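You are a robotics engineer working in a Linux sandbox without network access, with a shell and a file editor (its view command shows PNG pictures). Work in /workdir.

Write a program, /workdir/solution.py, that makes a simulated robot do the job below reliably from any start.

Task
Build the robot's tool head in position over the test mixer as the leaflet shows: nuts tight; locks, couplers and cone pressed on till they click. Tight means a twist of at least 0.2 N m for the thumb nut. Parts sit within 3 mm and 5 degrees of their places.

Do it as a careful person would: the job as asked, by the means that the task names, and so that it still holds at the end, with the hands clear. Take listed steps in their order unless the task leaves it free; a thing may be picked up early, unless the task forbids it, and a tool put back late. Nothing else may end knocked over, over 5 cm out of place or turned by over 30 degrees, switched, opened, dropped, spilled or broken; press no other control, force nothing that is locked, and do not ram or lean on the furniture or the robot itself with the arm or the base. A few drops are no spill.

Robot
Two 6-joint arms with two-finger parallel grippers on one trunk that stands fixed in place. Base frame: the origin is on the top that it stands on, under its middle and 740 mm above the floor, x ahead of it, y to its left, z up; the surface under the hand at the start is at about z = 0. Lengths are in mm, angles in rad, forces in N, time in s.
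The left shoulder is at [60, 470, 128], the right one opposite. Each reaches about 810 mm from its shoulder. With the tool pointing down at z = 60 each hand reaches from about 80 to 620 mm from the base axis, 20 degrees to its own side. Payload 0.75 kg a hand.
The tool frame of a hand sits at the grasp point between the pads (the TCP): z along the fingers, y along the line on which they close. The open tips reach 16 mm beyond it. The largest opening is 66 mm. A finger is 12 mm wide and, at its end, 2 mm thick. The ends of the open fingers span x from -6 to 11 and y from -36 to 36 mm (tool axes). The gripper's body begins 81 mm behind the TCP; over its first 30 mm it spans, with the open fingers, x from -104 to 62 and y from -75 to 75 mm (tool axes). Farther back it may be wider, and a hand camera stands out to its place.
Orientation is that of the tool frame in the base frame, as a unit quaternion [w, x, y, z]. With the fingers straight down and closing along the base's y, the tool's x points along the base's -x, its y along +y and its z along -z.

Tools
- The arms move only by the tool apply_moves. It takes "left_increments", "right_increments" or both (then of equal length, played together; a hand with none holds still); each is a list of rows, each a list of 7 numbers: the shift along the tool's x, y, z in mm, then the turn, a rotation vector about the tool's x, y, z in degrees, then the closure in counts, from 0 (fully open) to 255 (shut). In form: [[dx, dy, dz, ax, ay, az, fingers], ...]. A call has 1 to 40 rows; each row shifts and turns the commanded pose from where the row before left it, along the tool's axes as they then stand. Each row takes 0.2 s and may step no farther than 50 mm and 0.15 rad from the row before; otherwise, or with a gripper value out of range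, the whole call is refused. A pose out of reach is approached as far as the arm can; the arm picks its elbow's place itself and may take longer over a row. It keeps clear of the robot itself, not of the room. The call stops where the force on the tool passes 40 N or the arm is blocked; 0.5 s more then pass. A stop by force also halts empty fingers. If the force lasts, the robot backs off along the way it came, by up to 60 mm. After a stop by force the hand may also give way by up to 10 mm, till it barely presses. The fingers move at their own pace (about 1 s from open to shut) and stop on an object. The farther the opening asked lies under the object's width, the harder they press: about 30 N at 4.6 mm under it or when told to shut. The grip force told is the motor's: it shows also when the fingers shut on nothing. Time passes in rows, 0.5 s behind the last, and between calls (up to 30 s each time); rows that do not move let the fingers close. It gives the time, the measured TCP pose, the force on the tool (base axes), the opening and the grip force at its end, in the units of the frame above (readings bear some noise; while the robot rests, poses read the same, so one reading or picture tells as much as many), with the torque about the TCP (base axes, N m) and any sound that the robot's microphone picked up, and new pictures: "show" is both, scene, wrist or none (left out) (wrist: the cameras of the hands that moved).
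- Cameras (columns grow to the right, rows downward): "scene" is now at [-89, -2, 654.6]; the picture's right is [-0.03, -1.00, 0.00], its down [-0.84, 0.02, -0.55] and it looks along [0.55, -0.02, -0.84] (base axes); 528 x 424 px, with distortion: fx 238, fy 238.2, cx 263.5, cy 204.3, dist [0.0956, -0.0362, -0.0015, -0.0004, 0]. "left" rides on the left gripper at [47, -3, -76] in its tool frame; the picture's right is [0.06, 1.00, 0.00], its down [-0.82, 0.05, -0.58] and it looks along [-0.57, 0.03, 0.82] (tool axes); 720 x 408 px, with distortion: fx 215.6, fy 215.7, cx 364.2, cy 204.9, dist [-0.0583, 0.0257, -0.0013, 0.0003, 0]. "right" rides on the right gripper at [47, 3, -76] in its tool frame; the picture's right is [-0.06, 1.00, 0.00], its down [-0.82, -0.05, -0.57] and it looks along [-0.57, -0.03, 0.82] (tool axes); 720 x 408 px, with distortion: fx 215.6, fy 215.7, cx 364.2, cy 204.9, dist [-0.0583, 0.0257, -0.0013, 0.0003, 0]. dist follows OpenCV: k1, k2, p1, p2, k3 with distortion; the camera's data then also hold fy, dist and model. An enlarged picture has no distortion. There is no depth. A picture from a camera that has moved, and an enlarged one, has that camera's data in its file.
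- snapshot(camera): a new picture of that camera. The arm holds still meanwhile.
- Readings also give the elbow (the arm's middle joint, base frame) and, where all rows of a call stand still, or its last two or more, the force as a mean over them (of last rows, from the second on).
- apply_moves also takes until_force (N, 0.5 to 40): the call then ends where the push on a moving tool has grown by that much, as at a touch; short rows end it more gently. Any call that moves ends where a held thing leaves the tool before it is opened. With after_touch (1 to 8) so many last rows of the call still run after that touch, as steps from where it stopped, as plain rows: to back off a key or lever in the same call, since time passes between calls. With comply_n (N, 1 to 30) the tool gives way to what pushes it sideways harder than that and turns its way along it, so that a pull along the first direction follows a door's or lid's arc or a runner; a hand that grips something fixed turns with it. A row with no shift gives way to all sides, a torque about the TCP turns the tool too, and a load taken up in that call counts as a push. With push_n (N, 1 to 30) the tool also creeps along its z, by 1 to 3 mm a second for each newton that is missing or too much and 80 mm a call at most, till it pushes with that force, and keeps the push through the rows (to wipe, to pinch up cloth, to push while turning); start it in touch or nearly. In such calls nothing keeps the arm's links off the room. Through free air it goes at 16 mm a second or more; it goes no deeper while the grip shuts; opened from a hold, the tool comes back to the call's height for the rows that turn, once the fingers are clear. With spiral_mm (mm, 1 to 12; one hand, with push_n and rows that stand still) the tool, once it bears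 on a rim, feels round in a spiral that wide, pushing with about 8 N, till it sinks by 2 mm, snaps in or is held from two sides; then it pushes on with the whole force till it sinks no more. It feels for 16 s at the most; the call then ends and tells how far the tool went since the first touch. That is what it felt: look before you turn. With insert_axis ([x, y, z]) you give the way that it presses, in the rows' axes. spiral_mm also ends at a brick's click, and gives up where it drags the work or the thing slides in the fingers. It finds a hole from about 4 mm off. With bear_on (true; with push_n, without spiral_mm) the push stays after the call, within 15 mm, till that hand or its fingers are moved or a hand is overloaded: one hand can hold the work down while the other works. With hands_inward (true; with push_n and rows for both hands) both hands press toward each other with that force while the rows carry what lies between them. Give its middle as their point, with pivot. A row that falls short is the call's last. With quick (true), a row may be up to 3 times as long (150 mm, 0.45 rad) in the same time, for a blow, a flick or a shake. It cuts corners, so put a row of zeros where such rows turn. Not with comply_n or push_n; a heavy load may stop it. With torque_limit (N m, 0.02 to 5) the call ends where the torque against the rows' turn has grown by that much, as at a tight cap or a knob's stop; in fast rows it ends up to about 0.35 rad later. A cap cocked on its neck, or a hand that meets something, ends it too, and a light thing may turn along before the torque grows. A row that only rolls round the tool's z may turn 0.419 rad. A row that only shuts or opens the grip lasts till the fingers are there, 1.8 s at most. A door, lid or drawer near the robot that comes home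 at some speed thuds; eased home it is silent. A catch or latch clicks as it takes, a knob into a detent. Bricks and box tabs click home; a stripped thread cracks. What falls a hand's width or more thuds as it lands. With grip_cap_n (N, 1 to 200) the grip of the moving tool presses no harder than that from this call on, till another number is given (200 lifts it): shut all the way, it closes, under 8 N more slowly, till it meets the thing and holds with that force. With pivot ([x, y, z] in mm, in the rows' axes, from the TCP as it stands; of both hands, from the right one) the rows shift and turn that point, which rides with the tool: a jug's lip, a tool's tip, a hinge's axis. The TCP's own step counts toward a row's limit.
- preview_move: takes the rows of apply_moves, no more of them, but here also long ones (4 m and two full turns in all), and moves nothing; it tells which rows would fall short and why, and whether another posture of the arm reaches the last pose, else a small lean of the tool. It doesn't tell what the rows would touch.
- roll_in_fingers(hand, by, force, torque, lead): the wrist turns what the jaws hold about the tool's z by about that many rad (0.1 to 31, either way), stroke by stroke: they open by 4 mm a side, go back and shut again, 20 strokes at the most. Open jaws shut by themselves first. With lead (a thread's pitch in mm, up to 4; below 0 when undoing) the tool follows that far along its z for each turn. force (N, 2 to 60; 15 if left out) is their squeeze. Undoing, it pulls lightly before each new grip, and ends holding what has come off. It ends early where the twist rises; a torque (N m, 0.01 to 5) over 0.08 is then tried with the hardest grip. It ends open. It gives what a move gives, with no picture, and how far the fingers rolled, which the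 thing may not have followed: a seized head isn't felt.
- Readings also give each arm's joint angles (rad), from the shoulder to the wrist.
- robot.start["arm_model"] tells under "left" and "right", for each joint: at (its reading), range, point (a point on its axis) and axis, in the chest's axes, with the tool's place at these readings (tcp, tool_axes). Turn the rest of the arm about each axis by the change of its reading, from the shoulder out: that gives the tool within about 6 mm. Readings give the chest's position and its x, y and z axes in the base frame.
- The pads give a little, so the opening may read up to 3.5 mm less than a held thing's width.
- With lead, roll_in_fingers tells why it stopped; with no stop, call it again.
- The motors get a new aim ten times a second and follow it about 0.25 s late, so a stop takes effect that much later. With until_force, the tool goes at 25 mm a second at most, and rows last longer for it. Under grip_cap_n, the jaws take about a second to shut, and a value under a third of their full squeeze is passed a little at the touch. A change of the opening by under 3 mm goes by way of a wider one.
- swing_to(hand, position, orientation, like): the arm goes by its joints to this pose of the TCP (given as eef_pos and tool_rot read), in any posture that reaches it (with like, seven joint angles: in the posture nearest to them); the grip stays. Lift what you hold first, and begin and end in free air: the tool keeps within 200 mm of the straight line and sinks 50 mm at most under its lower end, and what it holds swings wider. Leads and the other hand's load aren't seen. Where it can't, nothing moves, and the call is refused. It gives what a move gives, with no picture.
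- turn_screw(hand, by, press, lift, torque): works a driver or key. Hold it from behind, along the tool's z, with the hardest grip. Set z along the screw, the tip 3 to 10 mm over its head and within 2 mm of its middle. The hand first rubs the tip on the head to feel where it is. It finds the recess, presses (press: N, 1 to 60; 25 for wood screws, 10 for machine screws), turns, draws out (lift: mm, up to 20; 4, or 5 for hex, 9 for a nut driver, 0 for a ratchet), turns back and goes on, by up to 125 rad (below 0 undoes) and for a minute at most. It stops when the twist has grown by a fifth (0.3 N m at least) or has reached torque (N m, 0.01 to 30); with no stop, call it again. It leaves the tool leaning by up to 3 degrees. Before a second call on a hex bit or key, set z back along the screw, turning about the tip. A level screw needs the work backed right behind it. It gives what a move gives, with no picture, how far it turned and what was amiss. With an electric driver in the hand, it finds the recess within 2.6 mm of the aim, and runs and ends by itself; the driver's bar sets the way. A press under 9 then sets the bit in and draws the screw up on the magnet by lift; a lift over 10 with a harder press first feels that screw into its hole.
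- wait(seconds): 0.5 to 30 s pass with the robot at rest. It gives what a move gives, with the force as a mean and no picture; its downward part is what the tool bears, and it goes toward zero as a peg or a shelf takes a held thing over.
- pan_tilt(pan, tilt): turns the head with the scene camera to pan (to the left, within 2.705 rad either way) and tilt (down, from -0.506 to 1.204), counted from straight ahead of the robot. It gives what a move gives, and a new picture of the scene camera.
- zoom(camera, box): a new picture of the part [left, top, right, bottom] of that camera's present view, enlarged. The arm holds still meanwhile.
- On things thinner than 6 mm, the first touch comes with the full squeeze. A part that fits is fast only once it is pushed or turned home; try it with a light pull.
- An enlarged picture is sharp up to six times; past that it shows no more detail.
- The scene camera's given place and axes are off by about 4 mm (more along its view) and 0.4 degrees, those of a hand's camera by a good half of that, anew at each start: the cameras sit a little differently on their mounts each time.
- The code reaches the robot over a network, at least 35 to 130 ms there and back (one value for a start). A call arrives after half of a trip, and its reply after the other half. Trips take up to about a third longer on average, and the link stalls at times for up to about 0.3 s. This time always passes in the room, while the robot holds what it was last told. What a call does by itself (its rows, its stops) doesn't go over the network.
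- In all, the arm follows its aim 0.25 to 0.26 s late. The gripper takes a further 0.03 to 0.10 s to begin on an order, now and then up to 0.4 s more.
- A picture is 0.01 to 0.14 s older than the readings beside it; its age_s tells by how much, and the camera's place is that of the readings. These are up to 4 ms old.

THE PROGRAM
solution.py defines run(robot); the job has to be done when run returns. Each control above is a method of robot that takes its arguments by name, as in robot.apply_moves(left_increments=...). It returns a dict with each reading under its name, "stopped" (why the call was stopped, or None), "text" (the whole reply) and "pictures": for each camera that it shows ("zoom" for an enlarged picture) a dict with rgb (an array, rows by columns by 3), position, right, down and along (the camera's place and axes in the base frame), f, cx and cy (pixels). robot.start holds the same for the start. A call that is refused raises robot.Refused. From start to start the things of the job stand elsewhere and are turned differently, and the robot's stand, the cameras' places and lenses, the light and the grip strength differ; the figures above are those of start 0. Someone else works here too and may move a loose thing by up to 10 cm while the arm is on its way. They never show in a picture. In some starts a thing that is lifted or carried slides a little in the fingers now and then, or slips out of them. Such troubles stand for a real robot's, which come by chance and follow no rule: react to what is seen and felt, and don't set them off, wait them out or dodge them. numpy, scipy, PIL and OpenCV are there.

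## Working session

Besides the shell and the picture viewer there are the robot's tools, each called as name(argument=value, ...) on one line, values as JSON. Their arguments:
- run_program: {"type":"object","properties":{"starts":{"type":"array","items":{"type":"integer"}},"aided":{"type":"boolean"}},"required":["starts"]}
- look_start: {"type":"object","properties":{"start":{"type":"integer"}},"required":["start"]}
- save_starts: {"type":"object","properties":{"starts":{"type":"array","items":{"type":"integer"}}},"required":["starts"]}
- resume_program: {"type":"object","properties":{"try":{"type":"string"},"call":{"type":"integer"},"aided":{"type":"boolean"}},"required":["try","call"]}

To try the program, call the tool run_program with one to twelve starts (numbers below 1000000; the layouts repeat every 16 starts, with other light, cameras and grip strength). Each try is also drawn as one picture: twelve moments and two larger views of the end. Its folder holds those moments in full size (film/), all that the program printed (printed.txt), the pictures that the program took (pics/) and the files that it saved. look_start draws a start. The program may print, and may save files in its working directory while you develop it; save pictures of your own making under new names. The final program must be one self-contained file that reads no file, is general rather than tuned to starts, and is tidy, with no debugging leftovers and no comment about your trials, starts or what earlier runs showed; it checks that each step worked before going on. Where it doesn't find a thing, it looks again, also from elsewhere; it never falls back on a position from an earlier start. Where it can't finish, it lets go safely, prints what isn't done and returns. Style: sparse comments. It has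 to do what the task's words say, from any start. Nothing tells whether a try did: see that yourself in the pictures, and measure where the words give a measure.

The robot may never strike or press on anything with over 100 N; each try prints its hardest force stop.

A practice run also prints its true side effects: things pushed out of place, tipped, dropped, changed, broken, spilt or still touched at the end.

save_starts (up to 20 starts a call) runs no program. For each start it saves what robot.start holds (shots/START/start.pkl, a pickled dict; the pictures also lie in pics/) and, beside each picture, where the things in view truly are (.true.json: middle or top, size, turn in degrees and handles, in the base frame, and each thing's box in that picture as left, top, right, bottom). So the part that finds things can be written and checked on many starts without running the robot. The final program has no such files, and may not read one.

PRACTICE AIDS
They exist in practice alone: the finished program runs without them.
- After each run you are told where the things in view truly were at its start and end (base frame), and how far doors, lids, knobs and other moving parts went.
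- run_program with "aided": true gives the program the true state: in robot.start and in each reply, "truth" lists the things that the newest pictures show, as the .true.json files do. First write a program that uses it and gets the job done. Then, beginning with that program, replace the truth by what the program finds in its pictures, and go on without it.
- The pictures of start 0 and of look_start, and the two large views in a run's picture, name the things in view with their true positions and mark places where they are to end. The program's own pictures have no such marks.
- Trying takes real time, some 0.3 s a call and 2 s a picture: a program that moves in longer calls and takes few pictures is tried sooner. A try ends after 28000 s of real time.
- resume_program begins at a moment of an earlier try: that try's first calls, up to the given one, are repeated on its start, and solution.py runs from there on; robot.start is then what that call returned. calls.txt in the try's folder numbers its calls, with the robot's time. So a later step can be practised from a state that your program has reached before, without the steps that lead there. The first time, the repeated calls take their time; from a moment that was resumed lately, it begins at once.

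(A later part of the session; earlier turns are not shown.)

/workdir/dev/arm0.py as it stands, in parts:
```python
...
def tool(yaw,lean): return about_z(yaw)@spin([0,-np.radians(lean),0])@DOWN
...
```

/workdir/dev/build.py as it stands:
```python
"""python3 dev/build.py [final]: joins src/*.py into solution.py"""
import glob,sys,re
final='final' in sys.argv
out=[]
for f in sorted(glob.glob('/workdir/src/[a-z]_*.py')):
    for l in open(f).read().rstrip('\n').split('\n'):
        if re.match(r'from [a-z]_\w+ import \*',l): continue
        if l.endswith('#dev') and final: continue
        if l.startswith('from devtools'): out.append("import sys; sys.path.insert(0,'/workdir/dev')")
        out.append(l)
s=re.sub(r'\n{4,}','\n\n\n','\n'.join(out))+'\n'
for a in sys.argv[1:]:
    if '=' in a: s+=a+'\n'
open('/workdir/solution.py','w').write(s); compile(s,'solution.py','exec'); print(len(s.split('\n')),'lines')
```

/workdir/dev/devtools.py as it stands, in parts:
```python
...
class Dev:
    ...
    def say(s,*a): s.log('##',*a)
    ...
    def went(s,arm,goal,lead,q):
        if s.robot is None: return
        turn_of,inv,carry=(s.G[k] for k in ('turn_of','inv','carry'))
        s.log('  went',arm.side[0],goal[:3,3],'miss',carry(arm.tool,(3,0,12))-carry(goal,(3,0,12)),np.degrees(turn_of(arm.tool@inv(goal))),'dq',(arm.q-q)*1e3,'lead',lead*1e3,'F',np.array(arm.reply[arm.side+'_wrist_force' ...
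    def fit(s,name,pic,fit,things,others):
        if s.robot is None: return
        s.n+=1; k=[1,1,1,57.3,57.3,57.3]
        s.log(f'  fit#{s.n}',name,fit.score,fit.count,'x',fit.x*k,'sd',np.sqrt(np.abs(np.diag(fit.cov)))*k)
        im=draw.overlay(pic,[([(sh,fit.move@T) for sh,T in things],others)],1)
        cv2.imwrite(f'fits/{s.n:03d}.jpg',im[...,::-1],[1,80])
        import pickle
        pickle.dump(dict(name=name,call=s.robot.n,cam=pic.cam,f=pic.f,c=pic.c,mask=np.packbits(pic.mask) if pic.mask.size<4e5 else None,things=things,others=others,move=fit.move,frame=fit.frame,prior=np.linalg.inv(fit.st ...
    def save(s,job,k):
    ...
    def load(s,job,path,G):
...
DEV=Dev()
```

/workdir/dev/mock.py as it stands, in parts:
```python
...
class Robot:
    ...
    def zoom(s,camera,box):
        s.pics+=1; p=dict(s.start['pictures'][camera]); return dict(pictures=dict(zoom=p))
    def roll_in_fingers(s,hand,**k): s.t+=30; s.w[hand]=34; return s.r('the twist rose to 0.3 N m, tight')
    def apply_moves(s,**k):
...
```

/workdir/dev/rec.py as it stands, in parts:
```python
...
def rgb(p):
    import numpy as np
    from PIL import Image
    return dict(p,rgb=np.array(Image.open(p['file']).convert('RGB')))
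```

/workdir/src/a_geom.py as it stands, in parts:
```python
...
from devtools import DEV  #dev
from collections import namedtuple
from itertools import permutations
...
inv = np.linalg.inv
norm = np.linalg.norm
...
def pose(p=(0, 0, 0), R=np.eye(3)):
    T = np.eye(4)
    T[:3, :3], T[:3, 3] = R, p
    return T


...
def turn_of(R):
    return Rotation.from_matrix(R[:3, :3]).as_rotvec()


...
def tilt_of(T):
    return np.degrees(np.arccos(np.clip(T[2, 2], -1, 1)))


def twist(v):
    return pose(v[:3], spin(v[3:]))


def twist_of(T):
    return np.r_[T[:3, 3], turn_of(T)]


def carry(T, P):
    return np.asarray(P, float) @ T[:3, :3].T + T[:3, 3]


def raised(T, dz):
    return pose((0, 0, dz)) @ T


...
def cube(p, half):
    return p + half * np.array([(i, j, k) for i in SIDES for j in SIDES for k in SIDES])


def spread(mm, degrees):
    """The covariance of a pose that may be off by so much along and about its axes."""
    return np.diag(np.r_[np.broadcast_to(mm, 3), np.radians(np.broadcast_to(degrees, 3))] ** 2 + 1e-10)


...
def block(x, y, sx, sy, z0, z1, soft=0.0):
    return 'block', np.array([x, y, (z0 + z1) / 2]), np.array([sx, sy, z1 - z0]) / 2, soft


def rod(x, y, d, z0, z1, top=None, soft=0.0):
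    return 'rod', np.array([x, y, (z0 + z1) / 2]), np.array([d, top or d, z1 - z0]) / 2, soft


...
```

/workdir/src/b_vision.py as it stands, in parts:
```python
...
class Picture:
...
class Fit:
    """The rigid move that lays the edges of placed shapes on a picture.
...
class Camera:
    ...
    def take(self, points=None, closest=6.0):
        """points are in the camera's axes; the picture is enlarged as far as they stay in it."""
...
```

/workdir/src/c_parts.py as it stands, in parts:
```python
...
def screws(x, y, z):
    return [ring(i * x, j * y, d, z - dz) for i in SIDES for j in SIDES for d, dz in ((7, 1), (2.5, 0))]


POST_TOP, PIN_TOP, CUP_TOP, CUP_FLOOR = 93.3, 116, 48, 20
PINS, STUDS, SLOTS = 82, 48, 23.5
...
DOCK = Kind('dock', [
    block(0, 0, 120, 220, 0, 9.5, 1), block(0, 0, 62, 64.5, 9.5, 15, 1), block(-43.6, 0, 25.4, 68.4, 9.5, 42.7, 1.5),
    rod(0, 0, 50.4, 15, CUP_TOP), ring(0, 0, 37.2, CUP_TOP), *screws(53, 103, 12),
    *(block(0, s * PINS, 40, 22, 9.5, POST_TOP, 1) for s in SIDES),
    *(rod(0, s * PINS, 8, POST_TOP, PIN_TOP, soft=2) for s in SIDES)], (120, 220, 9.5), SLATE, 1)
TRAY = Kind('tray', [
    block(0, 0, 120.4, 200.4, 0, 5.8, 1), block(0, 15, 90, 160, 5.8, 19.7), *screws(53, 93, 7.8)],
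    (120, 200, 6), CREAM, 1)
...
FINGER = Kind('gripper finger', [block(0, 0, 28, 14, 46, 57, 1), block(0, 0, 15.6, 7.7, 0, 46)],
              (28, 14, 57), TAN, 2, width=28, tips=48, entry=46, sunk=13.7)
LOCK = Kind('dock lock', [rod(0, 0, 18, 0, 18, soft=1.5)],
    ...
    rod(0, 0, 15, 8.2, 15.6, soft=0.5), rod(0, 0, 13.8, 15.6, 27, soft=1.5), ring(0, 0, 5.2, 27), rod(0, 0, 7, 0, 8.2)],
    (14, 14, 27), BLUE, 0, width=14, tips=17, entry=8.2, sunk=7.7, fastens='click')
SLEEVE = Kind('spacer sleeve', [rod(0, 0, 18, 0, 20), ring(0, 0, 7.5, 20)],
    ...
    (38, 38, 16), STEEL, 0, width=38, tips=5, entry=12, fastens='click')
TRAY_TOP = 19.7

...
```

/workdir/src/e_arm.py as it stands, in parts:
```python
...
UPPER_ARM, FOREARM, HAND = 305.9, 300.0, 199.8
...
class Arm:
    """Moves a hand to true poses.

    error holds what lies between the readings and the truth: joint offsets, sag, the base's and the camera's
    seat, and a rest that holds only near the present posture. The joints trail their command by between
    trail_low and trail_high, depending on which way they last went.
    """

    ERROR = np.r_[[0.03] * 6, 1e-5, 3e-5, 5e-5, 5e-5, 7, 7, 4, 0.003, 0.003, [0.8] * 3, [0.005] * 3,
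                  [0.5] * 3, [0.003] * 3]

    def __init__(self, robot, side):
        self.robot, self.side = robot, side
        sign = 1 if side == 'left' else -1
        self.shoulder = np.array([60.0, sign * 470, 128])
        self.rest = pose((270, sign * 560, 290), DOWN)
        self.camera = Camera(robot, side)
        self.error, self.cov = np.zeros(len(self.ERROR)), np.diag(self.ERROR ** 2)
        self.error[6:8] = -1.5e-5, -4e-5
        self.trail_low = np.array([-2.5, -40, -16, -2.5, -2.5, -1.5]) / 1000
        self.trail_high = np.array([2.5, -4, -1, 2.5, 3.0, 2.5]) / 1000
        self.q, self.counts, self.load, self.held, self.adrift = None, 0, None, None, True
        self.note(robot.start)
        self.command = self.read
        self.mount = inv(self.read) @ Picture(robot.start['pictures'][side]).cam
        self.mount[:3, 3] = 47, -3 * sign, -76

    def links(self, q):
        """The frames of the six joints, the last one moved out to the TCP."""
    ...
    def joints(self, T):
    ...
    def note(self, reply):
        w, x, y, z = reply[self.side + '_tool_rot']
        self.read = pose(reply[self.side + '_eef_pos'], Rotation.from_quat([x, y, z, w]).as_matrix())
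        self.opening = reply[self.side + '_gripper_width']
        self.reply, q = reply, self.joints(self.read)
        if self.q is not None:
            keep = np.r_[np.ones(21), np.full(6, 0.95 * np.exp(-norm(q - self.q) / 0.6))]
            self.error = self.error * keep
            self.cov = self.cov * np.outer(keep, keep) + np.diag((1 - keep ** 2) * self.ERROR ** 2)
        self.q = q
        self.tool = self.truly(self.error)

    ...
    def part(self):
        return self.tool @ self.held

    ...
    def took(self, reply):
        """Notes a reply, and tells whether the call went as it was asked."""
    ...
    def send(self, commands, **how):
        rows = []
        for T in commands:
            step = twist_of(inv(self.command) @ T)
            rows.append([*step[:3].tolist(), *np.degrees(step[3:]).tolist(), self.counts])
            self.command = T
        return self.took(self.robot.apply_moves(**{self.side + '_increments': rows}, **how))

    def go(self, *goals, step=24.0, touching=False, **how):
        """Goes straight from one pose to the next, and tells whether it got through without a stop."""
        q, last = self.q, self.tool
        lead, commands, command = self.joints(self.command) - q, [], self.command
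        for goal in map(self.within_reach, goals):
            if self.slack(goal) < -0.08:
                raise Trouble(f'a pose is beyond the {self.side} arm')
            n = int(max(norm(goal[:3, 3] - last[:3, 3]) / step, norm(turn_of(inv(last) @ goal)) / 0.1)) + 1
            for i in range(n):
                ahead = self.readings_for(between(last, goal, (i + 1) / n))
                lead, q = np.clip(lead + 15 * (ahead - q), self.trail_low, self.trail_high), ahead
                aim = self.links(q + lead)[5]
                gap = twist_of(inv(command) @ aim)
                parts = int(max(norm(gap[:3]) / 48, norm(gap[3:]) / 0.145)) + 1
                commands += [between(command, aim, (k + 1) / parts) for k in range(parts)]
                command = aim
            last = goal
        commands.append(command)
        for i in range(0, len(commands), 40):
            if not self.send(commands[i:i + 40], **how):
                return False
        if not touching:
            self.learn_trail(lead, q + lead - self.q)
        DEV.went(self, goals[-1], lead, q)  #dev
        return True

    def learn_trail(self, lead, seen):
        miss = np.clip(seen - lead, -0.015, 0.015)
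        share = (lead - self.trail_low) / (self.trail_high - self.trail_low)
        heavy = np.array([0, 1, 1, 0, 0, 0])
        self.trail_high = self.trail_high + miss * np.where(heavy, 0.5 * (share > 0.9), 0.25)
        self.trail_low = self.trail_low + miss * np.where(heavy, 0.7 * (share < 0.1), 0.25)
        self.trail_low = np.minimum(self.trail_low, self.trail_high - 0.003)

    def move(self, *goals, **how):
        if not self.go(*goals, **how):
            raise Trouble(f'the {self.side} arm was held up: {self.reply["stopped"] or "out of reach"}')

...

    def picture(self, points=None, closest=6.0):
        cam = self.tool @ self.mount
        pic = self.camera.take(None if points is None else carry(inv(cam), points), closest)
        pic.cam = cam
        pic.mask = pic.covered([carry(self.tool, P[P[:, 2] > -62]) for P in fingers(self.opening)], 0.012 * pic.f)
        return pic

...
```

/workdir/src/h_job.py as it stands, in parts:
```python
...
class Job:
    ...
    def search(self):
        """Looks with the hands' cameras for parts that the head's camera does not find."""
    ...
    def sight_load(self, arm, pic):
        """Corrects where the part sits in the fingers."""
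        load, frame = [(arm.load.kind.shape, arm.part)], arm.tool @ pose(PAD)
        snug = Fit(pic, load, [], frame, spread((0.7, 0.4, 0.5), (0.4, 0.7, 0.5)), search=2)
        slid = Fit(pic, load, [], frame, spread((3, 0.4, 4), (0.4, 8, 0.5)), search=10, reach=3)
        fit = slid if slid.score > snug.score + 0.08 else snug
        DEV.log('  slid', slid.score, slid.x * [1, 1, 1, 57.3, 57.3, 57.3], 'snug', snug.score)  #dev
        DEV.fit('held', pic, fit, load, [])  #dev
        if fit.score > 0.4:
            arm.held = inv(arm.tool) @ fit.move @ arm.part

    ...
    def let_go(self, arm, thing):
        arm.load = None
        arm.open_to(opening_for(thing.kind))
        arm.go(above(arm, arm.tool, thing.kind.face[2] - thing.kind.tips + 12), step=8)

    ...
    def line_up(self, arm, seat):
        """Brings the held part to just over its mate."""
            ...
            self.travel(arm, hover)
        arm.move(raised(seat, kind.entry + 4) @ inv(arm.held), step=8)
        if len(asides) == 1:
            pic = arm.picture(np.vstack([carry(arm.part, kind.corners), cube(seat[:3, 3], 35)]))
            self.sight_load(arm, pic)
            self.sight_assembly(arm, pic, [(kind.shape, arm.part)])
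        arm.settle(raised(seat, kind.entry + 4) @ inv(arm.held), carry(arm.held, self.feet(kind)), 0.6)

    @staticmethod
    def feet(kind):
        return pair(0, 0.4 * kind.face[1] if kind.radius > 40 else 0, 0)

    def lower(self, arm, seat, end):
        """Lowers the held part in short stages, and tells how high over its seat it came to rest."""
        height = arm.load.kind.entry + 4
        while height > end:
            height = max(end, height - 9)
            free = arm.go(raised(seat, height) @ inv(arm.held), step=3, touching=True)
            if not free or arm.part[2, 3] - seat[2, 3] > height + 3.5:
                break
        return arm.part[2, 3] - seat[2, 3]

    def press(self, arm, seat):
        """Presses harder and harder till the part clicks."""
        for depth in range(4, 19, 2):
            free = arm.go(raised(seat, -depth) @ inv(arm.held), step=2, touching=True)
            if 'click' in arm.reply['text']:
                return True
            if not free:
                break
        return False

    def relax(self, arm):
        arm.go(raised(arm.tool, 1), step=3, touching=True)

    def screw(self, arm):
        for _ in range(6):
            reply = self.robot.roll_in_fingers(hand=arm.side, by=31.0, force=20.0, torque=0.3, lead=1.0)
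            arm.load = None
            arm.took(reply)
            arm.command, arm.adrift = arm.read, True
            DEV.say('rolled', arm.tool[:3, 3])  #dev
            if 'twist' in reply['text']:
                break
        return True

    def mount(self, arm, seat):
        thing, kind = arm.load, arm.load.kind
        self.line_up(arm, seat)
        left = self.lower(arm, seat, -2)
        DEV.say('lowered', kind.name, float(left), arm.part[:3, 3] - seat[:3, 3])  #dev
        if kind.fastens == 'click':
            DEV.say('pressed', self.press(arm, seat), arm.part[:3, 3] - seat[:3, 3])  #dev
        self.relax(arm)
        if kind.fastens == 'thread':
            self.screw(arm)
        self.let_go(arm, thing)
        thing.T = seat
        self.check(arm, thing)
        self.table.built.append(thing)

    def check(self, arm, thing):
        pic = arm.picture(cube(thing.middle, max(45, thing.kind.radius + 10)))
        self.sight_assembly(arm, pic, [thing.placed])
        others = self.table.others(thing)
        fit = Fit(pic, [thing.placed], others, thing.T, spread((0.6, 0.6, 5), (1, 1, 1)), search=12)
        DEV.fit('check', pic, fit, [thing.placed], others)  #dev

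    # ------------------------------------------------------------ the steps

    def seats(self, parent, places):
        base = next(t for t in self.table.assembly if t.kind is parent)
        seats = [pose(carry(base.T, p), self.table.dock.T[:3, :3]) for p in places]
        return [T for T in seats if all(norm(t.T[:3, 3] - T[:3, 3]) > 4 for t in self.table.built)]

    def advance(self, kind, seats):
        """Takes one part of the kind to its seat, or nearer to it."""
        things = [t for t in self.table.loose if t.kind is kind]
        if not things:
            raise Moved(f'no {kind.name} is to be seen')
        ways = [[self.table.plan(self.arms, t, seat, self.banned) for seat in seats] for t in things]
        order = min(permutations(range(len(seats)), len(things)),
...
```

run_program(starts=[0])

```text
start 0: the program ran to its end; ended at 122 s after 103 calls; force stops 0; side effects: none; picture: runs/017_start0/film.png
truly, at the start (base frame, mm): setting vial middle [157.0, 101.0, 31.0], turned -98.0 degrees; carrier plate middle [370.0, 206.0, 43.0], turned -95.0 degrees; gripper finger middle [265.0, -235.0, 35.0], turned -90.0 degrees; gripper finger middle [265.0, -290.0, 35.0], turned -90.0 degrees; gripper body middle [264.0, 251.0, 17.0], turned -95.0 degrees; finger sensor middle [325.0, -235.0, 23.0], turned -90.0 degrees; spacer sleeve middle [162.0, 383.0, 10.0], turned -127.0 degrees; finger sensor middle [325.0, -290.0, 23.0], turned -90.0 degrees; spacer sleeve middle [387.0, 334.0, 10.0], turned -66.0 degrees; flange bar middle [459.0, 194.0, 10.0], turned -88.0 degrees; air coupler middle [265.0, -355.0, 26.0], turned -90.0 degrees; thumb nut middle [231.0, -458.0, 7.0], turned -99.0 degrees; dock lock middle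 [417.0, -146.0, 9.0], turned -73.0 degrees; air coupler middle [325.0, -355.0, 26.0], turned -90.0 degrees; thumb nut middle [323.0, -507.0, 7.0], turned -100.0 degrees; dock lock middle [415.0, -317.0, 9.0], turned -114.0 degrees
truly, at the end (base frame, mm): setting vial middle [157.0, 101.0, 31.0], turned -98.0 degrees; carrier plate middle [370.0, 206.0, 43.0], turned -95.0 degrees; gripper finger middle [265.0, -235.0, 35.0], turned -90.0 degrees; gripper finger middle [265.0, -290.0, 35.0], turned -90.0 degrees; gripper body middle [264.0, 251.0, 17.0], turned -95.0 degrees; finger sensor middle [325.0, -235.0, 23.0], turned -90.0 degrees; spacer sleeve middle [162.0, 383.0, 10.0], turned -127.0 degrees; finger sensor middle [325.0, -290.0, 23.0], turned -90.0 degrees; spacer sleeve middle [387.0, 334.0, 10.0], turned -66.0 degrees; flange bar middle [459.0, 194.0, 10.0], turned -88.0 degrees; air coupler middle [265.0, -355.0, 26.0], turned -90.0 degrees; thumb nut middle [231.0, -458.0, 7.0], turned -99.0 degrees; dock lock middle [417.0, -146.0, 9.0], turned -73.0 degrees; air coupler middle [325.0, -355.0, 26.0], turned -90.0 degrees; thumb nut middle [323.0, -507.0, 7.0], turned -100.0 degrees; dock lock middle [415.0, -317.0, 9.0], turned -114.0 degrees
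```

```bash
cd /workdir; python3 - <<'E'
import pickle,numpy as np
np.set_printoptions(linewidth=200,suppress=True,precision=1)
O=pickle.load(open('runs/017_start0/o.pkl','rb')); q0=np.array(O[0][3])
for t,p,r,q,c in O:
    if not t.endswith('up') or t=='Aup': print(t,np.array(p)-[290,-60,180],((np.array(q)-q0)[[0,1,3,4,5,6]]*1e3).round().astype(int))
E
```

```text
sw [-0.8 -4.  -4.8] [0 0 0 0 0 0]
Aup [-0.7 -2.1  4.6] [  2   4 -37   0  28   4]
A [ 0.  -0.5 -2.4] [  2   4 -14   0  -3   2]
Aup [-0.6 -1.5  5.2] [  2   4 -40   0  28   4]
A [-0.1 -0.1 -2.2] [  2   4 -16   0  -1   4]
Aup [-0.7 -1.6  4.7] [  2   6 -40   0  30   4]
A [ 0.  -0.2 -2.3] [  3   6 -18   0  -1   4]
Aup [-1.  -1.9  3. ] [  2   6 -35   0  26   4]
A [-0.4 -0.3 -3.8] [  3   6 -12   0  -3   4]
Aup [-1.1 -1.6  3.5] [  3   6 -39   0  28   4]
A [-0.2  0.2 -3.8] [  3   7 -14   0  -3   4]
Aup [-0.9 -1.1  3.9] [  3   7 -40   0  30   4]
A [-0.4  0.1 -4. ] [  3   7 -14   0  -3   4]
C [-0.2  0.3 -4.7] [  3   9 -14   0  -5   4]
C [ 0.   0.6 -3.8] [  3   9 -18   0  -1   4]
C [-0.3  0.5 -4.7] [  3  11 -16  -1  -3   4]
C [-0.6  0.  -5.5] [  3  11 -14  -1  -3   4]
C [-0.4 -0.1 -6.5] [  3  11 -12  -1  -3   4]
C [-0.2  0.2 -6.1] [  3  13 -14  -1  -3   4]
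D [-0.2  0.1 -6.6] [  3  13 -14  -1  -3   4]
D [-0.2  0.7 -5. ] [  3  13 -19  -1   0   4]
D [-0.3  0.2 -6. ] [  3  13 -16  -1  -1   4]
D [-0.2  0.  -6.7] [  3  13 -14  -1  -1   4]
D [-0.1  0.2 -6.4] [  3  13 -16  -1  -1   4]
D [-0.6  0.2 -7.3] [  3  13 -12  -1  -3   4]
F [-0.1  0.5 -6.1] [  3  14 -18  -1  -1   4]
F [ 0.3  0.7 -5.9] [  3  14 -18  -1  -1   4]
F [-0.2  0.4 -7.2] [  3  14 -14  -1  -3   4]
F [-0.2  0.5 -6.6] [  3  14 -16  -1  -3   4]
F [ 0.1  0.9 -6.2] [  3  14 -18  -1  -1   4]
F [-0.2  0.6 -7.4] [  3  14 -14  -1  -5   4]
zero [-0.3  0.5 -7.6] [  3  14 -12  -1  -5   4]
zero [-0.3  0.4 -7.8] [  3  14 -12  -1  -5   4]
zero [-0.5  0.1 -8.2] [  3  14 -11  -1  -5   4]
wait [-0.6  0.  -8.5] [  3  14 -11  -1  -5   4]
wait [-0.6 -0.1 -8.7] [  3  14 -11  -1  -5   4]
B [-0.3 -0.2 -8.7] [ 3 14 -9 -1 -5  4]
B [-0.4 -0.2 -8.8] [ 3 14 -9 -1 -5  4]
B [-0.3 -0.1 -8.9] [ 3 14 -9 -1 -7  4]
B [-0.3 -0.1 -9.1] [ 3 14 -9 -1 -7  4]
B [-0.2  0.  -9.2] [ 3 14 -9 -1 -8  4]
B [-0.3  0.1 -9.5] [ 3 14 -7 -1 -8  4]
B [-0.2  0.4 -9.6] [  3  14  -7  -1 -10   4]
B [-0.3  0.4 -9.8] [  3  14  -7  -1 -10   4]
B [ -0.3   0.4 -10.2] [  3  14  -5  -1 -12   4]
B [ -0.3   0.3 -10.4] [  3  14  -5  -1 -12   4]
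B [ -0.4   0.2 -10.6] [  3  14  -4  -1 -14   4]
B [ -0.2   0.4 -10.9] [  3  14  -4  -1 -14   4]
B [ -0.1   0.4 -11.1] [  3  14  -2  -1 -15   4]
B [ -0.2   0.3 -11.3] [  3  14  -2  -1 -15   4]
B [ -0.2   0.4 -11.5] [  3  14  -2  -1 -17   4]
B [ -0.2   0.4 -11.8] [  3  14   0  -1 -17   4]
B [ -0.2   0.4 -12. ] [  3  14   0  -1 -19   4]
B [ -0.2   0.5 -13.1] [  3  14   3  -1 -22   4]
B [ -0.2   0.4 -13.4] [  3  14   5  -1 -22   4]
B [ -0.3   0.3 -13.6] [  3  14   5  -1 -22   4]
X [ -0.5   0.2 -13.5] [  3  14   5  -1 -22   4]
X [ -0.6   0.1 -13.6] [  3  16   7  -1 -24   4]
X [ -0.6   0.1 -13.8] [  3  16   7  -1 -24   4]
X [ -0.6   0.  -13.9] [  3  16   7  -1 -24   4]
X [ -1.   -0.1 -14.9] [  3  16  10  -1 -26   6]
X [ -1.1  -0.2 -15.1] [  3  16  10  -1 -26   6]
X [ -1.2  -0.3 -15.2] [  5  14  10  -1 -26   6]
X [ -1.3  -0.3 -15.4] [  5  14  12  -1 -26   6]
X [ -2.   -0.3 -16.2] [  7  14  14  -1 -26   7]
X [ -2.1  -0.3 -16.3] [  7  14  14  -1 -26   7]
X [ -2.5   0.  -16.4] [  7  14  15  -1 -26   9]
X [ -2.7  -0.1 -16.4] [  7  14  15  -1 -26   9]
X [ -2.7  -0.1 -16.4] [  7  14  15  -1 -26   9]
X [ -3.    0.2 -16.6] [  9  14  15  -1 -28   9]
X [ -3.3   0.  -17.6] [  9  14  19  -1 -29   9]
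X [ -4.2   0.3 -17.5] [ 12  14  19  -1 -29  13]
G [-0.7  0.8 -6.6] [  5  14 -18  -1  -1   7]
G [-0.5  0.7 -7. ] [  5  14 -16  -1  -1   7]
G [-0.4  1.  -6.8] [  5  14 -16  -1  -3   7]
G [-0.2  1.2 -5.9] [  5  14 -19  -1   0   7]
G [-0.2  1.  -6. ] [  5  14 -19  -1   0   7]
G [-0.2  0.9 -6.2] [  5  14 -19  -1   0   6]
```

```bash
cd /workdir; sed -n 146,150p runs/016_start0/calls.txt; cat > solution.py <<'E'
import numpy as np, sys, pickle, re
sys.path.insert(0,'/workdir/dev')
from rec import Rec
def run(robot):
    def show(t,r):
        ls=[l for l in r['text'].split('\n') if l and not re.match(r'(left|right)_|clock|chest|head|picture|(left|right) joints allow|stops so far',l)]
        print(t,r['clock'],r['right_eef_pos'],r['right_tool_rot'],r['right_wrist_force'],ls)
    show('start',robot.start)
    Z=[0]*6+[255]
    show('spiral',robot.apply_moves(right_increments=[Z]*2,push_n=6,spiral_mm=3))
    for i in range(2): show('zero',robot.apply_moves(right_increments=[Z]*2))
    for i in range(4): show('up3',robot.apply_moves(right_increments=[[0,0,-3,0,0,0,255]]))
    show('push',robot.apply_moves(right_increments=[Z]*8,push_n=10))
    for i in range(2): show('zero',robot.apply_moves(right_increments=[Z]*2))
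    for i in range(4): show('up3',robot.apply_moves(right_increments=[[0,0,-3,0,0,0,255]]))
    show('until',robot.apply_moves(right_increments=[[0,0,3,0,0,0,255]]*12,until_force=15))
    for i in range(2): show('zero',robot.apply_moves(right_increments=[Z]*2))
    r=robot.zoom(camera='right',box=[180,50,540,254]); print({k:v for k,v in r['pictures']['zoom'].items() if k!='rgb'},r.keys())
E
```

```text
146 261.2 s apply_moves
147 262.4 s apply_moves
148 263.9 s apply_moves
149 264.9 s apply_moves
150 267.1 s apply_moves
```

resume_program(try="016_start0", call=148)

```text
start 0: the program ran to its end; ended at 286 s after 18 calls; force stops 0; side effects: th finger0 is still touched; picture: runs/018_start0/film.png
truly, at the start (base frame, mm): setting vial middle [157.0, 101.0, 31.0], turned -98.0 degrees; carrier plate middle [370.0, 206.0, 43.0], turned -95.0 degrees; gripper finger middle [265.0, -235.0, 35.0], turned -90.0 degrees; gripper finger middle [265.0, -290.0, 35.0], turned -90.0 degrees; gripper body middle [264.0, 251.0, 17.0], turned -95.0 degrees; finger sensor middle [325.0, -235.0, 23.0], turned -90.0 degrees; spacer sleeve middle [162.0, 383.0, 10.0], turned -127.0 degrees; finger sensor middle [325.0, -290.0, 23.0], turned -90.0 degrees; spacer sleeve middle [387.0, 334.0, 10.0], turned -66.0 degrees; flange bar middle [459.0, 194.0, 10.0], turned -88.0 degrees; air coupler middle [265.0, -355.0, 26.0], turned -90.0 degrees; thumb nut middle [231.0, -458.0, 7.0], turned -99.0 degrees; dock lock middle [417.0, -146.0, 9.0], turned -73.0 degrees; air coupler middle [325.0, -355.0, 26.0], turned -90.0 degrees; thumb nut middle [323.0, -507.0, 7.0], turned -100.0 degrees; dock lock middle [415.0, -317.0, 9.0], turned -114.0 degrees
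truly, at the end (base frame, mm): setting vial middle [289.0, -49.0, 47.0], turned -85.0 degrees; carrier plate middle [290.0, -50.0, 137.0], turned -90.0 degrees; gripper finger middle [289.0, -74.0, 88.0], turned 90.0 degrees; gripper finger middle [290.0, -27.0, 87.0], turned -90.0 degrees; gripper body middle [264.0, 251.0, 17.0], turned -95.0 degrees; finger sensor middle [325.0, -235.0, 23.0], turned -90.0 degrees; spacer sleeve middle [162.0, 383.0, 10.0], turned -127.0 degrees; finger sensor middle [325.0, -290.0, 23.0], turned -90.0 degrees; spacer sleeve middle [387.0, 334.0, 10.0], turned -66.0 degrees; flange bar middle [459.0, 194.0, 10.0], turned -88.0 degrees; air coupler middle [265.0, -355.0, 26.0], turned -90.0 degrees; thumb nut middle [231.0, -458.0, 7.0], turned -99.0 degrees; dock lock middle [417.0, -146.0, 9.0], turned -73.0 degrees; air coupler middle [325.0, -355.0, 26.0], turned -90.0 degrees; thumb nut middle [323.0, -507.0, 7.0], turned -100.0 degrees; dock lock middle [415.0, -317.0, 9.0], turned -114.0 degrees
start 263.3 [290.1, -70.5, 170.6] [0.006, -0.702, 0.712, 0.013] [2.9, 7.2, 17.7] []
spiral 269.9 [288.7, -71.1, 125.0] [0.011, -0.702, 0.712, 0.015] [-4.2, -7.9, -4.9] ['the right tool went since the first touch: [-1.1, -1.0, -45.7]', 'stopped in row 2 (right hand): it sank and bears again, or is held from two sides; the commanded pose is now the measured one']
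zero 270.9 [288.7, -71.1, 125.2] [0.011, -0.702, 0.712, 0.015] [-1.3, -2.5, -0.5] []
zero 271.8 [288.7, -71.1, 125.2] [0.011, -0.702, 0.712, 0.015] [-1.3, -2.0, 0.0] []
up3 272.6 [288.5, -71.8, 125.6] [0.009, -0.702, 0.712, 0.015] [-4.9, -8.2, -4.6] []
up3 273.4 [288.1, -72.3, 126.6] [0.006, -0.701, 0.713, 0.015] [-4.7, -8.1, -6.3] []
up3 274.1 [288.3, -72.0, 129.2] [0.006, -0.701, 0.713, 0.014] [-5.7, -8.6, -4.9] []
up3 274.9 [288.1, -72.4, 129.7] [0.004, -0.702, 0.712, 0.014] [-2.8, -3.7, -6.3] []
push 277.0 [289.2, -70.3, 124.8] [0.019, -0.701, 0.713, 0.017] [2.3, 3.5, 17.0] []
zero 278.0 [289.2, -70.3, 124.8] [0.019, -0.701, 0.713, 0.017] [1.9, 2.7, 16.5] []
zero 278.9 [289.2, -70.3, 124.8] [0.019, -0.701, 0.712, 0.018] [2.2, 1.9, 16.4] []
up3 279.7 [289.2, -70.4, 124.8] [0.019, -0.701, 0.712, 0.018] [0.5, -0.4, 8.9] []
up3 280.5 [289.2, -70.4, 124.9] [0.019, -0.701, 0.712, 0.018] [-2.1, -3.5, 3.9] []
up3 281.2 [288.7, -71.4, 125.0] [0.016, -0.701, 0.712, 0.017] [-5.0, -8.8, -2.4] []
up3 282.0 [288.1, -72.3, 125.9] [0.012, -0.701, 0.712, 0.016] [-7.6, -9.6, -4.9] []
until 283.7 [289.2, -70.8, 125.0] [0.019, -0.701, 0.712, 0.017] [-2.6, -4.4, -3.0] ["stopped in row 6 (right hand): the force on the tool changed by as much as was asked; the commanded pose now lies on the row's line, as far along as the tool got"]
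zero 284.7 [288.0, -71.5, 126.0] [0.014, -0.701, 0.712, 0.015] [-5.9, -10.1, -5.0] []
zero 285.7 [288.0, -71.5, 126.2] [0.014, -0.701, 0.712, 0.016] [-5.8, -10.5, -3.2] []
{'position': array([ 284.4, -122.1,  199.9]), 'right': array([-0.9971,  0.076 ,  0.0052]), 'down': array([0.0635, 0.7904, 0.6094]), 'along': array([ 0.0423,  0.608 , -0.7929]), 'f': 417.9, 'cx': 368.7, 'cy': 310.7, 'age_s': 0.114} dict_keys(['stopped', 'text', '1.94 times; it has an f, cx and cy of its own', 'pictures'])
```

```bash
cd /workdir; python3 - <<'E'
import sys; sys.path[:0]=['dev','src']
import rec
from h_job import *
np.set_printoptions(linewidth=200,suppress=True,precision=4)
# nominal mount: camera pose in the read tool frame
L=rec.load('runs/016_start0'); M={'left':[],'right':[]}
for d in ('010_start0','010_start1','010_start2','010_start3','011_start4','011_start5','011_start6','011_start7'):
    st=rec.load('runs/'+d)[0][2]
    for h in M:
        w,x,y,z=st[h+'_tool_rot']; read=pose(st[h+'_eef_pos'],Rotation.from_quat([x,y,z,w]).as_matrix())
        M[h].append(twist_of(inv(read)@Picture(rec.rgb(st['pictures'][h])).cam))
for h in M: print(h,np.mean(M[h],0),np.std(M[h],0))
last={}
for n,(name,kw,r) in enumerate(L[:70]):
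    if name=='zoom' and kw['camera']!='scene':
        h=kw['camera']; w,x,y,z=last[h+'_tool_rot']; read=pose(last[h+'_eef_pos'],Rotation.from_quat([x,y,z,w]).as_matrix())
        now=Picture(rec.rgb(r['pictures']['zoom'])).cam@inv(twist(np.mean(M[h],0)))
        print(n,h,now[:3,3]-read[:3,3],turn_of(now@inv(read))*1e3)
    elif 'left_eef_pos' in r: last=r
E
```

```text
left [ 47.3988  -1.8304 -75.9537  -0.4904  -0.4614   1.4592] [1.0417 0.9283 0.0885 0.0011 0.0012 0.0006]
right [ 46.9835   2.6869 -75.9177  -0.4696  -0.4971   1.5754] [0.1994 0.2107 0.1543 0.0016 0.0021 0.001 ]
9 right [ 0.0106 -0.0075 -0.1627] [-1.8375 -0.0838  2.0813]
12 right [-0.1794  0.0869 -0.1869] [ 0.8396 -0.6427  0.0878]
14 right [ 0.0547 -0.2648  0.2034] [-0.3398 -1.5444  1.2484]
16 right [-0.1039 -0.2037  0.2488] [ 0.4951 -0.1034  1.9753]
18 right [ 0.0156 -0.1598 -0.1536] [-0.3138 -1.1907  0.645 ]
20 right [-0.239  -0.0548 -0.0521] [0.2147 0.9222 0.7543]
22 right [-0.1979 -0.296   0.0352] [ 0.9117 -0.9902  0.3882]
24 left [-0.1658  0.7864 -0.0599] [ 1.296   0.7015 -0.8476]
28 left [-0.6722  0.7117 -0.2197] [1.5023 0.4791 1.3853]
30 left [-1.0203  0.8703 -0.1688] [ 1.6336 -1.679  -0.5529]
32 left [-0.4224  0.6952 -0.0485] [ 0.0856 -1.0404 -0.0043]
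34 left [-1.3834  2.2214 -0.0705] [ 1.3145 -1.2397  1.5858]
36 left [-1.4152  2.0293 -0.0458] [ 1.326  -1.167  -1.5476]
38 left [ 0.2534  0.9373 -0.0609] [-0.4353 -1.4805 -1.1036]
41 left [-1.2608  1.3831 -0.3775] [ 1.4573  1.0461 -1.7267]
43 left [-1.4982  1.1631 -0.0801] [ 1.1343 -0.1182 -1.3479]
49 left [-0.9896  0.9124  0.1751] [ 0.2753  0.4554 -0.5778]
51 left [-0.999   0.6683 -0.1308] [ 0.4926  0.7281 -0.0974]
64 left [-0.9798  0.9815  0.069 ] [ 1.6533  0.7357 -1.1029]
67 left [-1.3397  1.6375 -0.1089] [ 2.2524 -0.5569 -0.2218]
69 left [-1.1973  1.666   0.0289] [ 1.9017 -1.1418 -1.5489]
```

```bash
cd /workdir; python3 - <<'E'
p='src/e_arm.py'; s=open(p).read()
s=s.replace('''        self.trail_low = np.array([-2.5, -40, -16, -2.5, -2.5, -1.5]) / 1000
        self.trail_high = np.array([2.5, -4, -1, 2.5, 3.0, 2.5]) / 1000
        self.q, self.counts, self.load, self.held, self.adrift = None, 0, None, None, True
''','''        self.trail = np.array([(-2.5, -8, -13, -2.5, -3, -1.5), (2, 5, 2, 2, 2, 2.5)]) / 1000
        self.q, self.counts, self.load, self.held, self.adrift, self.clicks = None, 0, None, None, True, 0
''')
s=s.replace('''        self.mount[:3, 3] = 47, -3 * sign, -76
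''','''        self.mount[:3, 3] = 47, -3 * sign, -76
        self.given_mount = self.mount
''')
s=s.replace('''The joints trail their command by between
    trail_low and trail_high, depending on which way they last went.''','''A joint trails its command by an amount
    between two bounds, depending on which way it last went.''')
s=s.replace('''        self.read = pose(reply[self.side + '_eef_pos'], Rotation.from_quat([x, y, z, w]).as_matrix())
        self.opening = reply[self.side + '_gripper_width']
        self.reply, q = reply, self.joints(self.read)
''','''        self.reply, self.opening = reply, reply[self.side + '_gripper_width']
        self.clicks += bool(re.search(r'heard:.*(snap|click)', reply['text']))
        self.note_pose(pose(reply[self.side + '_eef_pos'], Rotation.from_quat([x, y, z, w]).as_matrix()))

    def note_pose(self, read):
        self.read, q = read, self.joints(read)
''')
s=s.replace('''                lead, q = np.clip(lead + 15 * (ahead - q), self.trail_low, self.trail_high), ahead
''','''                lead, q = np.clip(lead + 15 * (ahead - q), *self.bounds(ahead)), ahead
''')
a=s.index('    def learn_trail'); b=s.index('    def move(self')
s=s[:a]+'''    def bounds(self, q):
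        reach = UPPER_ARM * np.sin(q[1]) + FOREARM * np.sin(q[1] + q[2])
        return self.trail - np.outer((8.7e-5, 1.7e-5), np.eye(6)[1]) * reach

    def learn_trail(self, lead, seen):
        low, high = self.bounds(self.q)
        share = (lead - low) / (high - low)
        heavy = np.array([0, 1, 1, 0, 0, 0])
        rates = np.where(heavy, 0.35 * np.array([share < 0.1, share > 0.9]), 0.2)
        self.trail = self.trail + rates * np.clip(seen - lead, -0.01, 0.01)
        self.trail[0] = np.minimum(self.trail[0], self.trail[1] - 0.003)

'''+s[b:]
s=s.replace('''        cam = self.tool @ self.mount
        pic = self.camera.take(None if points is None else carry(inv(cam), points), closest)
        pic.cam = cam
''','''        pic = self.camera.take(None if points is None else carry(inv(self.tool @ self.mount), points))
        self.note_pose(pic.cam @ inv(self.given_mount))
        pic.cam = self.tool @ self.mount
''').replace("def picture(self, points=None, closest=6.0):","def picture(self, points=None):")
s=s.replace("keep = np.r_[np.ones(21), np.full(6, 0.95 * np.exp(-norm(q - self.q) / 0.6))]","keep = np.r_[np.ones(21), np.full(6, 0.97 * np.exp(-norm(q - self.q) / 0.6))]")
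open(p,'w').write(s)
p='src/a_geom.py'; s=open(p).read()
s=s.replace("from collections","import re\nfrom collections"); open(p,'w').write(s)
p='src/c_parts.py'; s=open(p).read()
s=s.replace("93.3, 116, 48, 20","94, 116.6, 48.4, 16").replace("0, 9.5, 1), block(0, 0, 62, 64.5, 9.5, 15, 1), block(-43.6, 0, 25.4, 68.4, 9.5, 42.7, 1.5)","0, 10, 1), block(0, 0, 62, 64.5, 10, 16, 1), block(-43.6, 0, 25.4, 68.4, 10, 43.3, 1.5)").replace("rod(0, 0, 50.4, 15, CUP_TOP)","rod(0, 0, 50.4, 16, CUP_TOP)").replace("screws(53, 103, 12)","screws(53, 103, 12.5)").replace("40, 22, 9.5, POST_TOP","40, 22, 10, POST_TOP").replace("(120, 220, 9.5)","(120, 220, 10)").replace("TRAY_TOP = 19.7","TRAY_TOP = 20").replace("sunk=13.7","sunk=14").replace("sunk=7.7","sunk=8").replace("0, 5.8, 1), block(0, 15, 90, 160, 5.8, 19.7), *screws(53, 93, 7.8)","0, 6, 1), block(0, 15, 90, 160, 6, 20), *screws(53, 93, 8)")
open(p,'w').write(s)

p='src/h_job.py'; s=open(p).read()
s=s.replace('''        snug = Fit(pic, load, [], frame, spread((0.7, 0.4, 0.5), (0.4, 0.7, 0.5)), search=2)
        slid = Fit(pic, load, [], frame, spread((3, 0.4, 4), (0.4, 8, 0.5)), search=10, reach=3)
        fit = slid if slid.score > snug.score + 0.08 else snug
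''','''        others = [t.placed for t in self.table.assembly]
        snug = Fit(pic, load, others, frame, spread((0.6, 0.4, 0.4), (0.4, 0.7, 0.5)), search=2)
        slid = Fit(pic, load, others, frame, spread((3, 0.4, 4), (0.4, 8, 0.5)), search=10, reach=3)
        fit = slid if slid.score > snug.score + 0.2 and slid.count > 40 else snug
''').replace("DEV.fit('held', pic, fit, load, [])","DEV.fit('held ' + arm.load.kind.name, pic, fit, load, others)")
a=s.index('    def lower(self'); b=s.index('    def check(self')
s=s[:a]+'''    @staticmethod
    def height(arm, seat):
        return arm.part[2, 3] - seat[2, 3]

    def lower(self, arm, seat, end):
        """Lowers the held part in short stages, till it is at that height over its seat or is held up."""
        aim = self.height(arm, seat)
        while aim > end:
            aim = max(end, aim - 9)
            if not arm.go(raised(seat, aim) @ inv(arm.held), step=3, touching=True) or self.height(arm, seat) > aim + 5:
                break

    def feel(self, arm):
        """Feels round for the hole, and pushes the part in."""
        down = arm.read[:3, :3].T @ (0, 0, -1)
        arm.send([arm.command] * 2, push_n=6, spiral_mm=3, insert_axis=down.tolist())
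        arm.command, arm.adrift = arm.read, True

    def press(self, arm, seat, clicks):
        """Presses harder and harder till the part clicks."""
        for depth in range(4, 26, 3):
            if arm.clicks > clicks or not arm.go(raised(seat, -depth) @ inv(arm.held), step=2, touching=True):
                break
        return arm.clicks > clicks

    def relax(self, arm):
        arm.go(raised(arm.tool, 0.5), step=3, touching=True)

    def screw(self, arm):
        arm.load = None
        for _ in range(5):
            reply = self.robot.roll_in_fingers(hand=arm.side, by=31.0, force=20.0, torque=0.3, lead=1.0)
            arm.took(reply)
            arm.command, arm.adrift = arm.read, True
            DEV.say('rolled', arm.tool[:3, 3])  #dev
            if 'twist' in reply['text']:
                break
        return True

    def mount(self, arm, seat):
        thing, kind, clicks = arm.load, arm.load.kind, arm.clicks
        rest = kind.entry - 3 if kind.fastens == 'thread' else 0
        for attempt in range(3):
            self.line_up(arm, seat)
            self.lower(arm, seat, rest - 3)
            DEV.say('lowered', kind.name, arm.part[:3, 3] - seat[:3, 3])  #dev
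            if self.height(arm, seat) > rest + 2.5:
                self.feel(arm)
                DEV.say('felt', kind.name, arm.part[:3, 3] - seat[:3, 3])  #dev
            if self.height(arm, seat) < rest + 4:
                break
            arm.go(raised(seat, kind.entry + 8) @ inv(arm.held), step=4, touching=True)
        if kind.fastens == 'click':
            DEV.say('pressed', self.press(arm, seat, clicks), arm.part[:3, 3] - seat[:3, 3])  #dev
        self.relax(arm)
        pic = arm.picture(None if kind.radius > 40 else cube(thing.middle if 0 else carry(arm.part, (0, 0, kind.height / 2)), 35))
        self.sight_load(arm, pic)
        DEV.say('before release', arm.part[:3, 3] - seat[:3, 3], float(tilt_of(arm.part)))  #dev
        if kind.fastens == 'thread':
            self.screw(arm)
        self.let_go(arm, thing)
        thing.T = seat
        self.check(arm, thing)
        self.table.built.append(thing)

'''+s[b:]
s=s.replace("DEV.fit('check', pic","DEV.fit('check ' + thing.kind.name, pic")
open(p,'w').write(s)
p='dev/devtools.py'; s=open(p).read()
s=s.replace("mask=np.packbits(pic.mask) if pic.mask.size<4e5 else None","mask=cv2.imencode('.png',pic.mask.astype(np.uint8))[1]")
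open(p,'w').write(s)
E
cat > dev/show.sh <<'E'
#!/bin/bash
# show.sh RUN [pattern] : condensed dev log
grep -E "${2:-##|REPLY}" /workdir/runs/$1/dev.txt | grep -v '## found\|STATE' | sed 's/  */ /g; s/\[ /[/g; s/ \]/]/g; s/## //; s/; the commanded pose is now the measured one//' | cut -c1-${3:-260}
E
chmod +x dev/show.sh; python3 dev/build.py; timeout 550 python3 dev/mock.py 1 2>&1 | tail -20
```

```text
1482 lines
done 17 built; sim 1712 s 612 calls 150 pics; cpu 65
```

run_program(starts=[0,1])

```text
start 0: the program crashed; ended at 489 s after 272 calls; force stops 0; side effects: th sensor0 is still touched; th body is still touched; picture: runs/019_start0/film.png
truly, at the start (base frame, mm): setting vial middle [157.0, 101.0, 31.0], turned -98.0 degrees; carrier plate middle [370.0, 206.0, 43.0], turned -95.0 degrees; gripper finger middle [265.0, -235.0, 35.0], turned -90.0 degrees; gripper finger middle [265.0, -290.0, 35.0], turned -90.0 degrees; gripper body middle [264.0, 251.0, 17.0], turned -95.0 degrees; finger sensor middle [325.0, -235.0, 23.0], turned -90.0 degrees; spacer sleeve middle [162.0, 383.0, 10.0], turned -127.0 degrees; finger sensor middle [325.0, -290.0, 23.0], turned -90.0 degrees; spacer sleeve middle [387.0, 334.0, 10.0], turned -66.0 degrees; flange bar middle [459.0, 194.0, 10.0], turned -88.0 degrees; air coupler middle [265.0, -355.0, 26.0], turned -90.0 degrees; thumb nut middle [231.0, -458.0, 7.0], turned -99.0 degrees; dock lock middle [417.0, -146.0, 9.0], turned -73.0 degrees; air coupler middle [325.0, -355.0, 26.0], turned -90.0 degrees; thumb nut middle [323.0, -507.0, 7.0], turned -100.0 degrees; dock lock middle [415.0, -317.0, 9.0], turned -114.0 degrees
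truly, at the end (base frame, mm): setting vial middle [290.0, -49.0, 47.0], turned -84.0 degrees; carrier plate middle [285.0, -49.0, 139.0], turned -90.0 degrees; gripper finger middle [292.0, -73.0, 89.0], turned 90.0 degrees; gripper finger middle [291.0, -26.0, 89.0], turned -90.0 degrees; gripper body middle [291.0, -45.0, 194.0], turned -75.0 degrees; finger sensor middle [353.0, -102.0, 177.0], turned -79.0 degrees; spacer sleeve middle [162.0, 383.0, 10.0], turned -127.0 degrees; finger sensor middle [325.0, -290.0, 23.0], turned -90.0 degrees; spacer sleeve middle [387.0, 334.0, 10.0], turned -66.0 degrees; flange bar middle [459.0, 194.0, 10.0], turned -88.0 degrees; air coupler middle [265.0, -355.0, 26.0], turned -90.0 degrees; thumb nut middle [231.0, -458.0, 7.0], turned -99.0 degrees; dock lock middle [289.0, 32.0, 116.0], turned -13.0 degrees; air coupler middle [325.0, -355.0, 26.0], turned -90.0 degrees; thumb nut middle [323.0, -507.0, 7.0], turned -100.0 degrees; dock lock middle [289.0, -132.0, 116.0], turned 171.0 degrees
Traceback (most recent call last):
  File "solution.py", line 1481, in run
    Job(robot).build()
    ~~~~~~~~~~~~~~~~^^
  File "solution.py", line 1463, in build
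    self.advance(kind, seats)
    ~~~~~~~~~~~~^^^^^^^^^^^^^
  File "solution.py", line 1449, in advance
    self.mount(way.arm, way.end)
    ~~~~~~~~~~^^^^^^^^^^^^^^^^^^
  File "solution.py", line 1399, in mount
    self.line_up(arm, seat)
    ~~~~~~~~~~~~^^^^^^^^^^^
  File "solution.py", line 1342, in line_up
    raise Trouble('the dock is not to be seen')
<run_path>.Trouble: the dock is not to be seen

start 1: the program crashed; ended at 205 s after 102 calls; force stops 0; side effects: none; picture: runs/019_start1/film.png
truly, at the start (base frame, mm): setting vial middle [181.0, 67.0, 31.0], turned -97.0 degrees; carrier plate middle [355.0, 135.0, 43.0], turned -92.0 degrees; gripper finger middle [265.0, -285.0, 35.0], turned -90.0 degrees; gripper finger middle [265.0, -340.0, 35.0], turned -90.0 degrees; gripper body middle [159.0, 186.0, 17.0], turned -82.0 degrees; finger sensor middle [325.0, -285.0, 23.0], turned -90.0 degrees; spacer sleeve middle [243.0, 325.0, 10.0], turned -66.0 degrees; finger sensor middle [325.0, -340.0, 23.0], turned -90.0 degrees; spacer sleeve middle [428.0, 238.0, 10.0], turned -54.0 degrees; flange bar middle [455.0, 41.0, 10.0], turned -92.0 degrees; air coupler middle [265.0, -405.0, 26.0], turned -90.0 degrees; thumb nut middle [177.0, -397.0, 7.0], turned -119.0 degrees; dock lock middle [410.0, -296.0, 9.0], turned -89.0 degrees; air coupler middle [325.0, -405.0, 26.0], turned -90.0 degrees; thumb nut middle [218.0, -533.0, 7.0], turned -87.0 degrees; dock lock middle [425.0, -217.0, 9.0], turned -100.0 degrees
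truly, at the end (base frame, mm): setting vial middle [291.0, -99.0, 47.0], turned -112.0 degrees; carrier plate middle [447.0, -139.0, 15.0], turned -95.0 degrees; gripper finger middle [265.0, -285.0, 35.0], turned -90.0 degrees; gripper finger middle [265.0, -340.0, 35.0], turned -90.0 degrees; gripper body middle [159.0, 186.0, 17.0], turned -82.0 degrees; finger sensor middle [325.0, -285.0, 23.0], turned -90.0 degrees; spacer sleeve middle [243.0, 325.0, 10.0], turned -66.0 degrees; finger sensor middle [325.0, -340.0, 23.0], turned -90.0 degrees; spacer sleeve middle [428.0, 238.0, 10.0], turned -54.0 degrees; flange bar middle [455.0, 41.0, 10.0], turned -92.0 degrees; air coupler middle [265.0, -405.0, 26.0], turned -90.0 degrees; thumb nut middle [177.0, -397.0, 7.0], turned -119.0 degrees; dock lock middle [410.0, -296.0, 9.0], turned -89.0 degrees; air coupler middle [325.0, -405.0, 26.0], turned -90.0 degrees; thumb nut middle [218.0, -533.0, 7.0], turned -87.0 degrees; dock lock middle [425.0, -217.0, 9.0], turned -100.0 degrees
Traceback (most recent call last):
  File "solution.py", line 1481, in run
    Job(robot).build()
    ~~~~~~~~~~~~~~~~^^
  File "solution.py", line 1463, in build
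    self.advance(kind, seats)
    ~~~~~~~~~~~~^^^^^^^^^^^^^
  File "solution.py", line 1449, in advance
    self.mount(way.arm, way.end)
    ~~~~~~~~~~^^^^^^^^^^^^^^^^^^
  File "solution.py", line 1399, in mount
    self.line_up(arm, seat)
    ~~~~~~~~~~~~^^^^^^^^^^^
  File "solution.py", line 1337, in line_up
    self.travel(arm, view)
    ~~~~~~~~~~~^^^^^^^^^^^
  File "solution.py", line 1213, in travel
    arm.move(*route(arm, self.table.room(), goal), step=30)
    ~~~~~~~~^^^^^^^^^^^^^^^^^^^^^^^^^^^^^^^^^^^^^^^^^^^^^^^
  File "solution.py", line 816, in move
    if not self.go(*goals, **how):
           ~~~~~~~^^^^^^^^^^^^^^^
  File "solution.py", line 796, in go
    if not self.send(commands[i:i + 40], **how):
           ~~~~~~~~~^^^^^^^^^^^^^^^^^^^^^^^^^^^
  File "solution.py", line 775, in send
    return self.took(self.robot.apply_moves(**{self.side + '_increments': rows}, **how))
           ~~~~~~~~~^^^^^^^^^^^^^^^^^^^^^^^^^^^^^^^^^^^^^^^^^^^^^^^^^^^^^^^^^^^^^^^^^^^^
  File "solution.py", line 766, in took
    raise Lost(f'the {self.load.kind.name} slipped from the fingers')
<run_path>.Lost: the carrier plate slipped from the fingers
```

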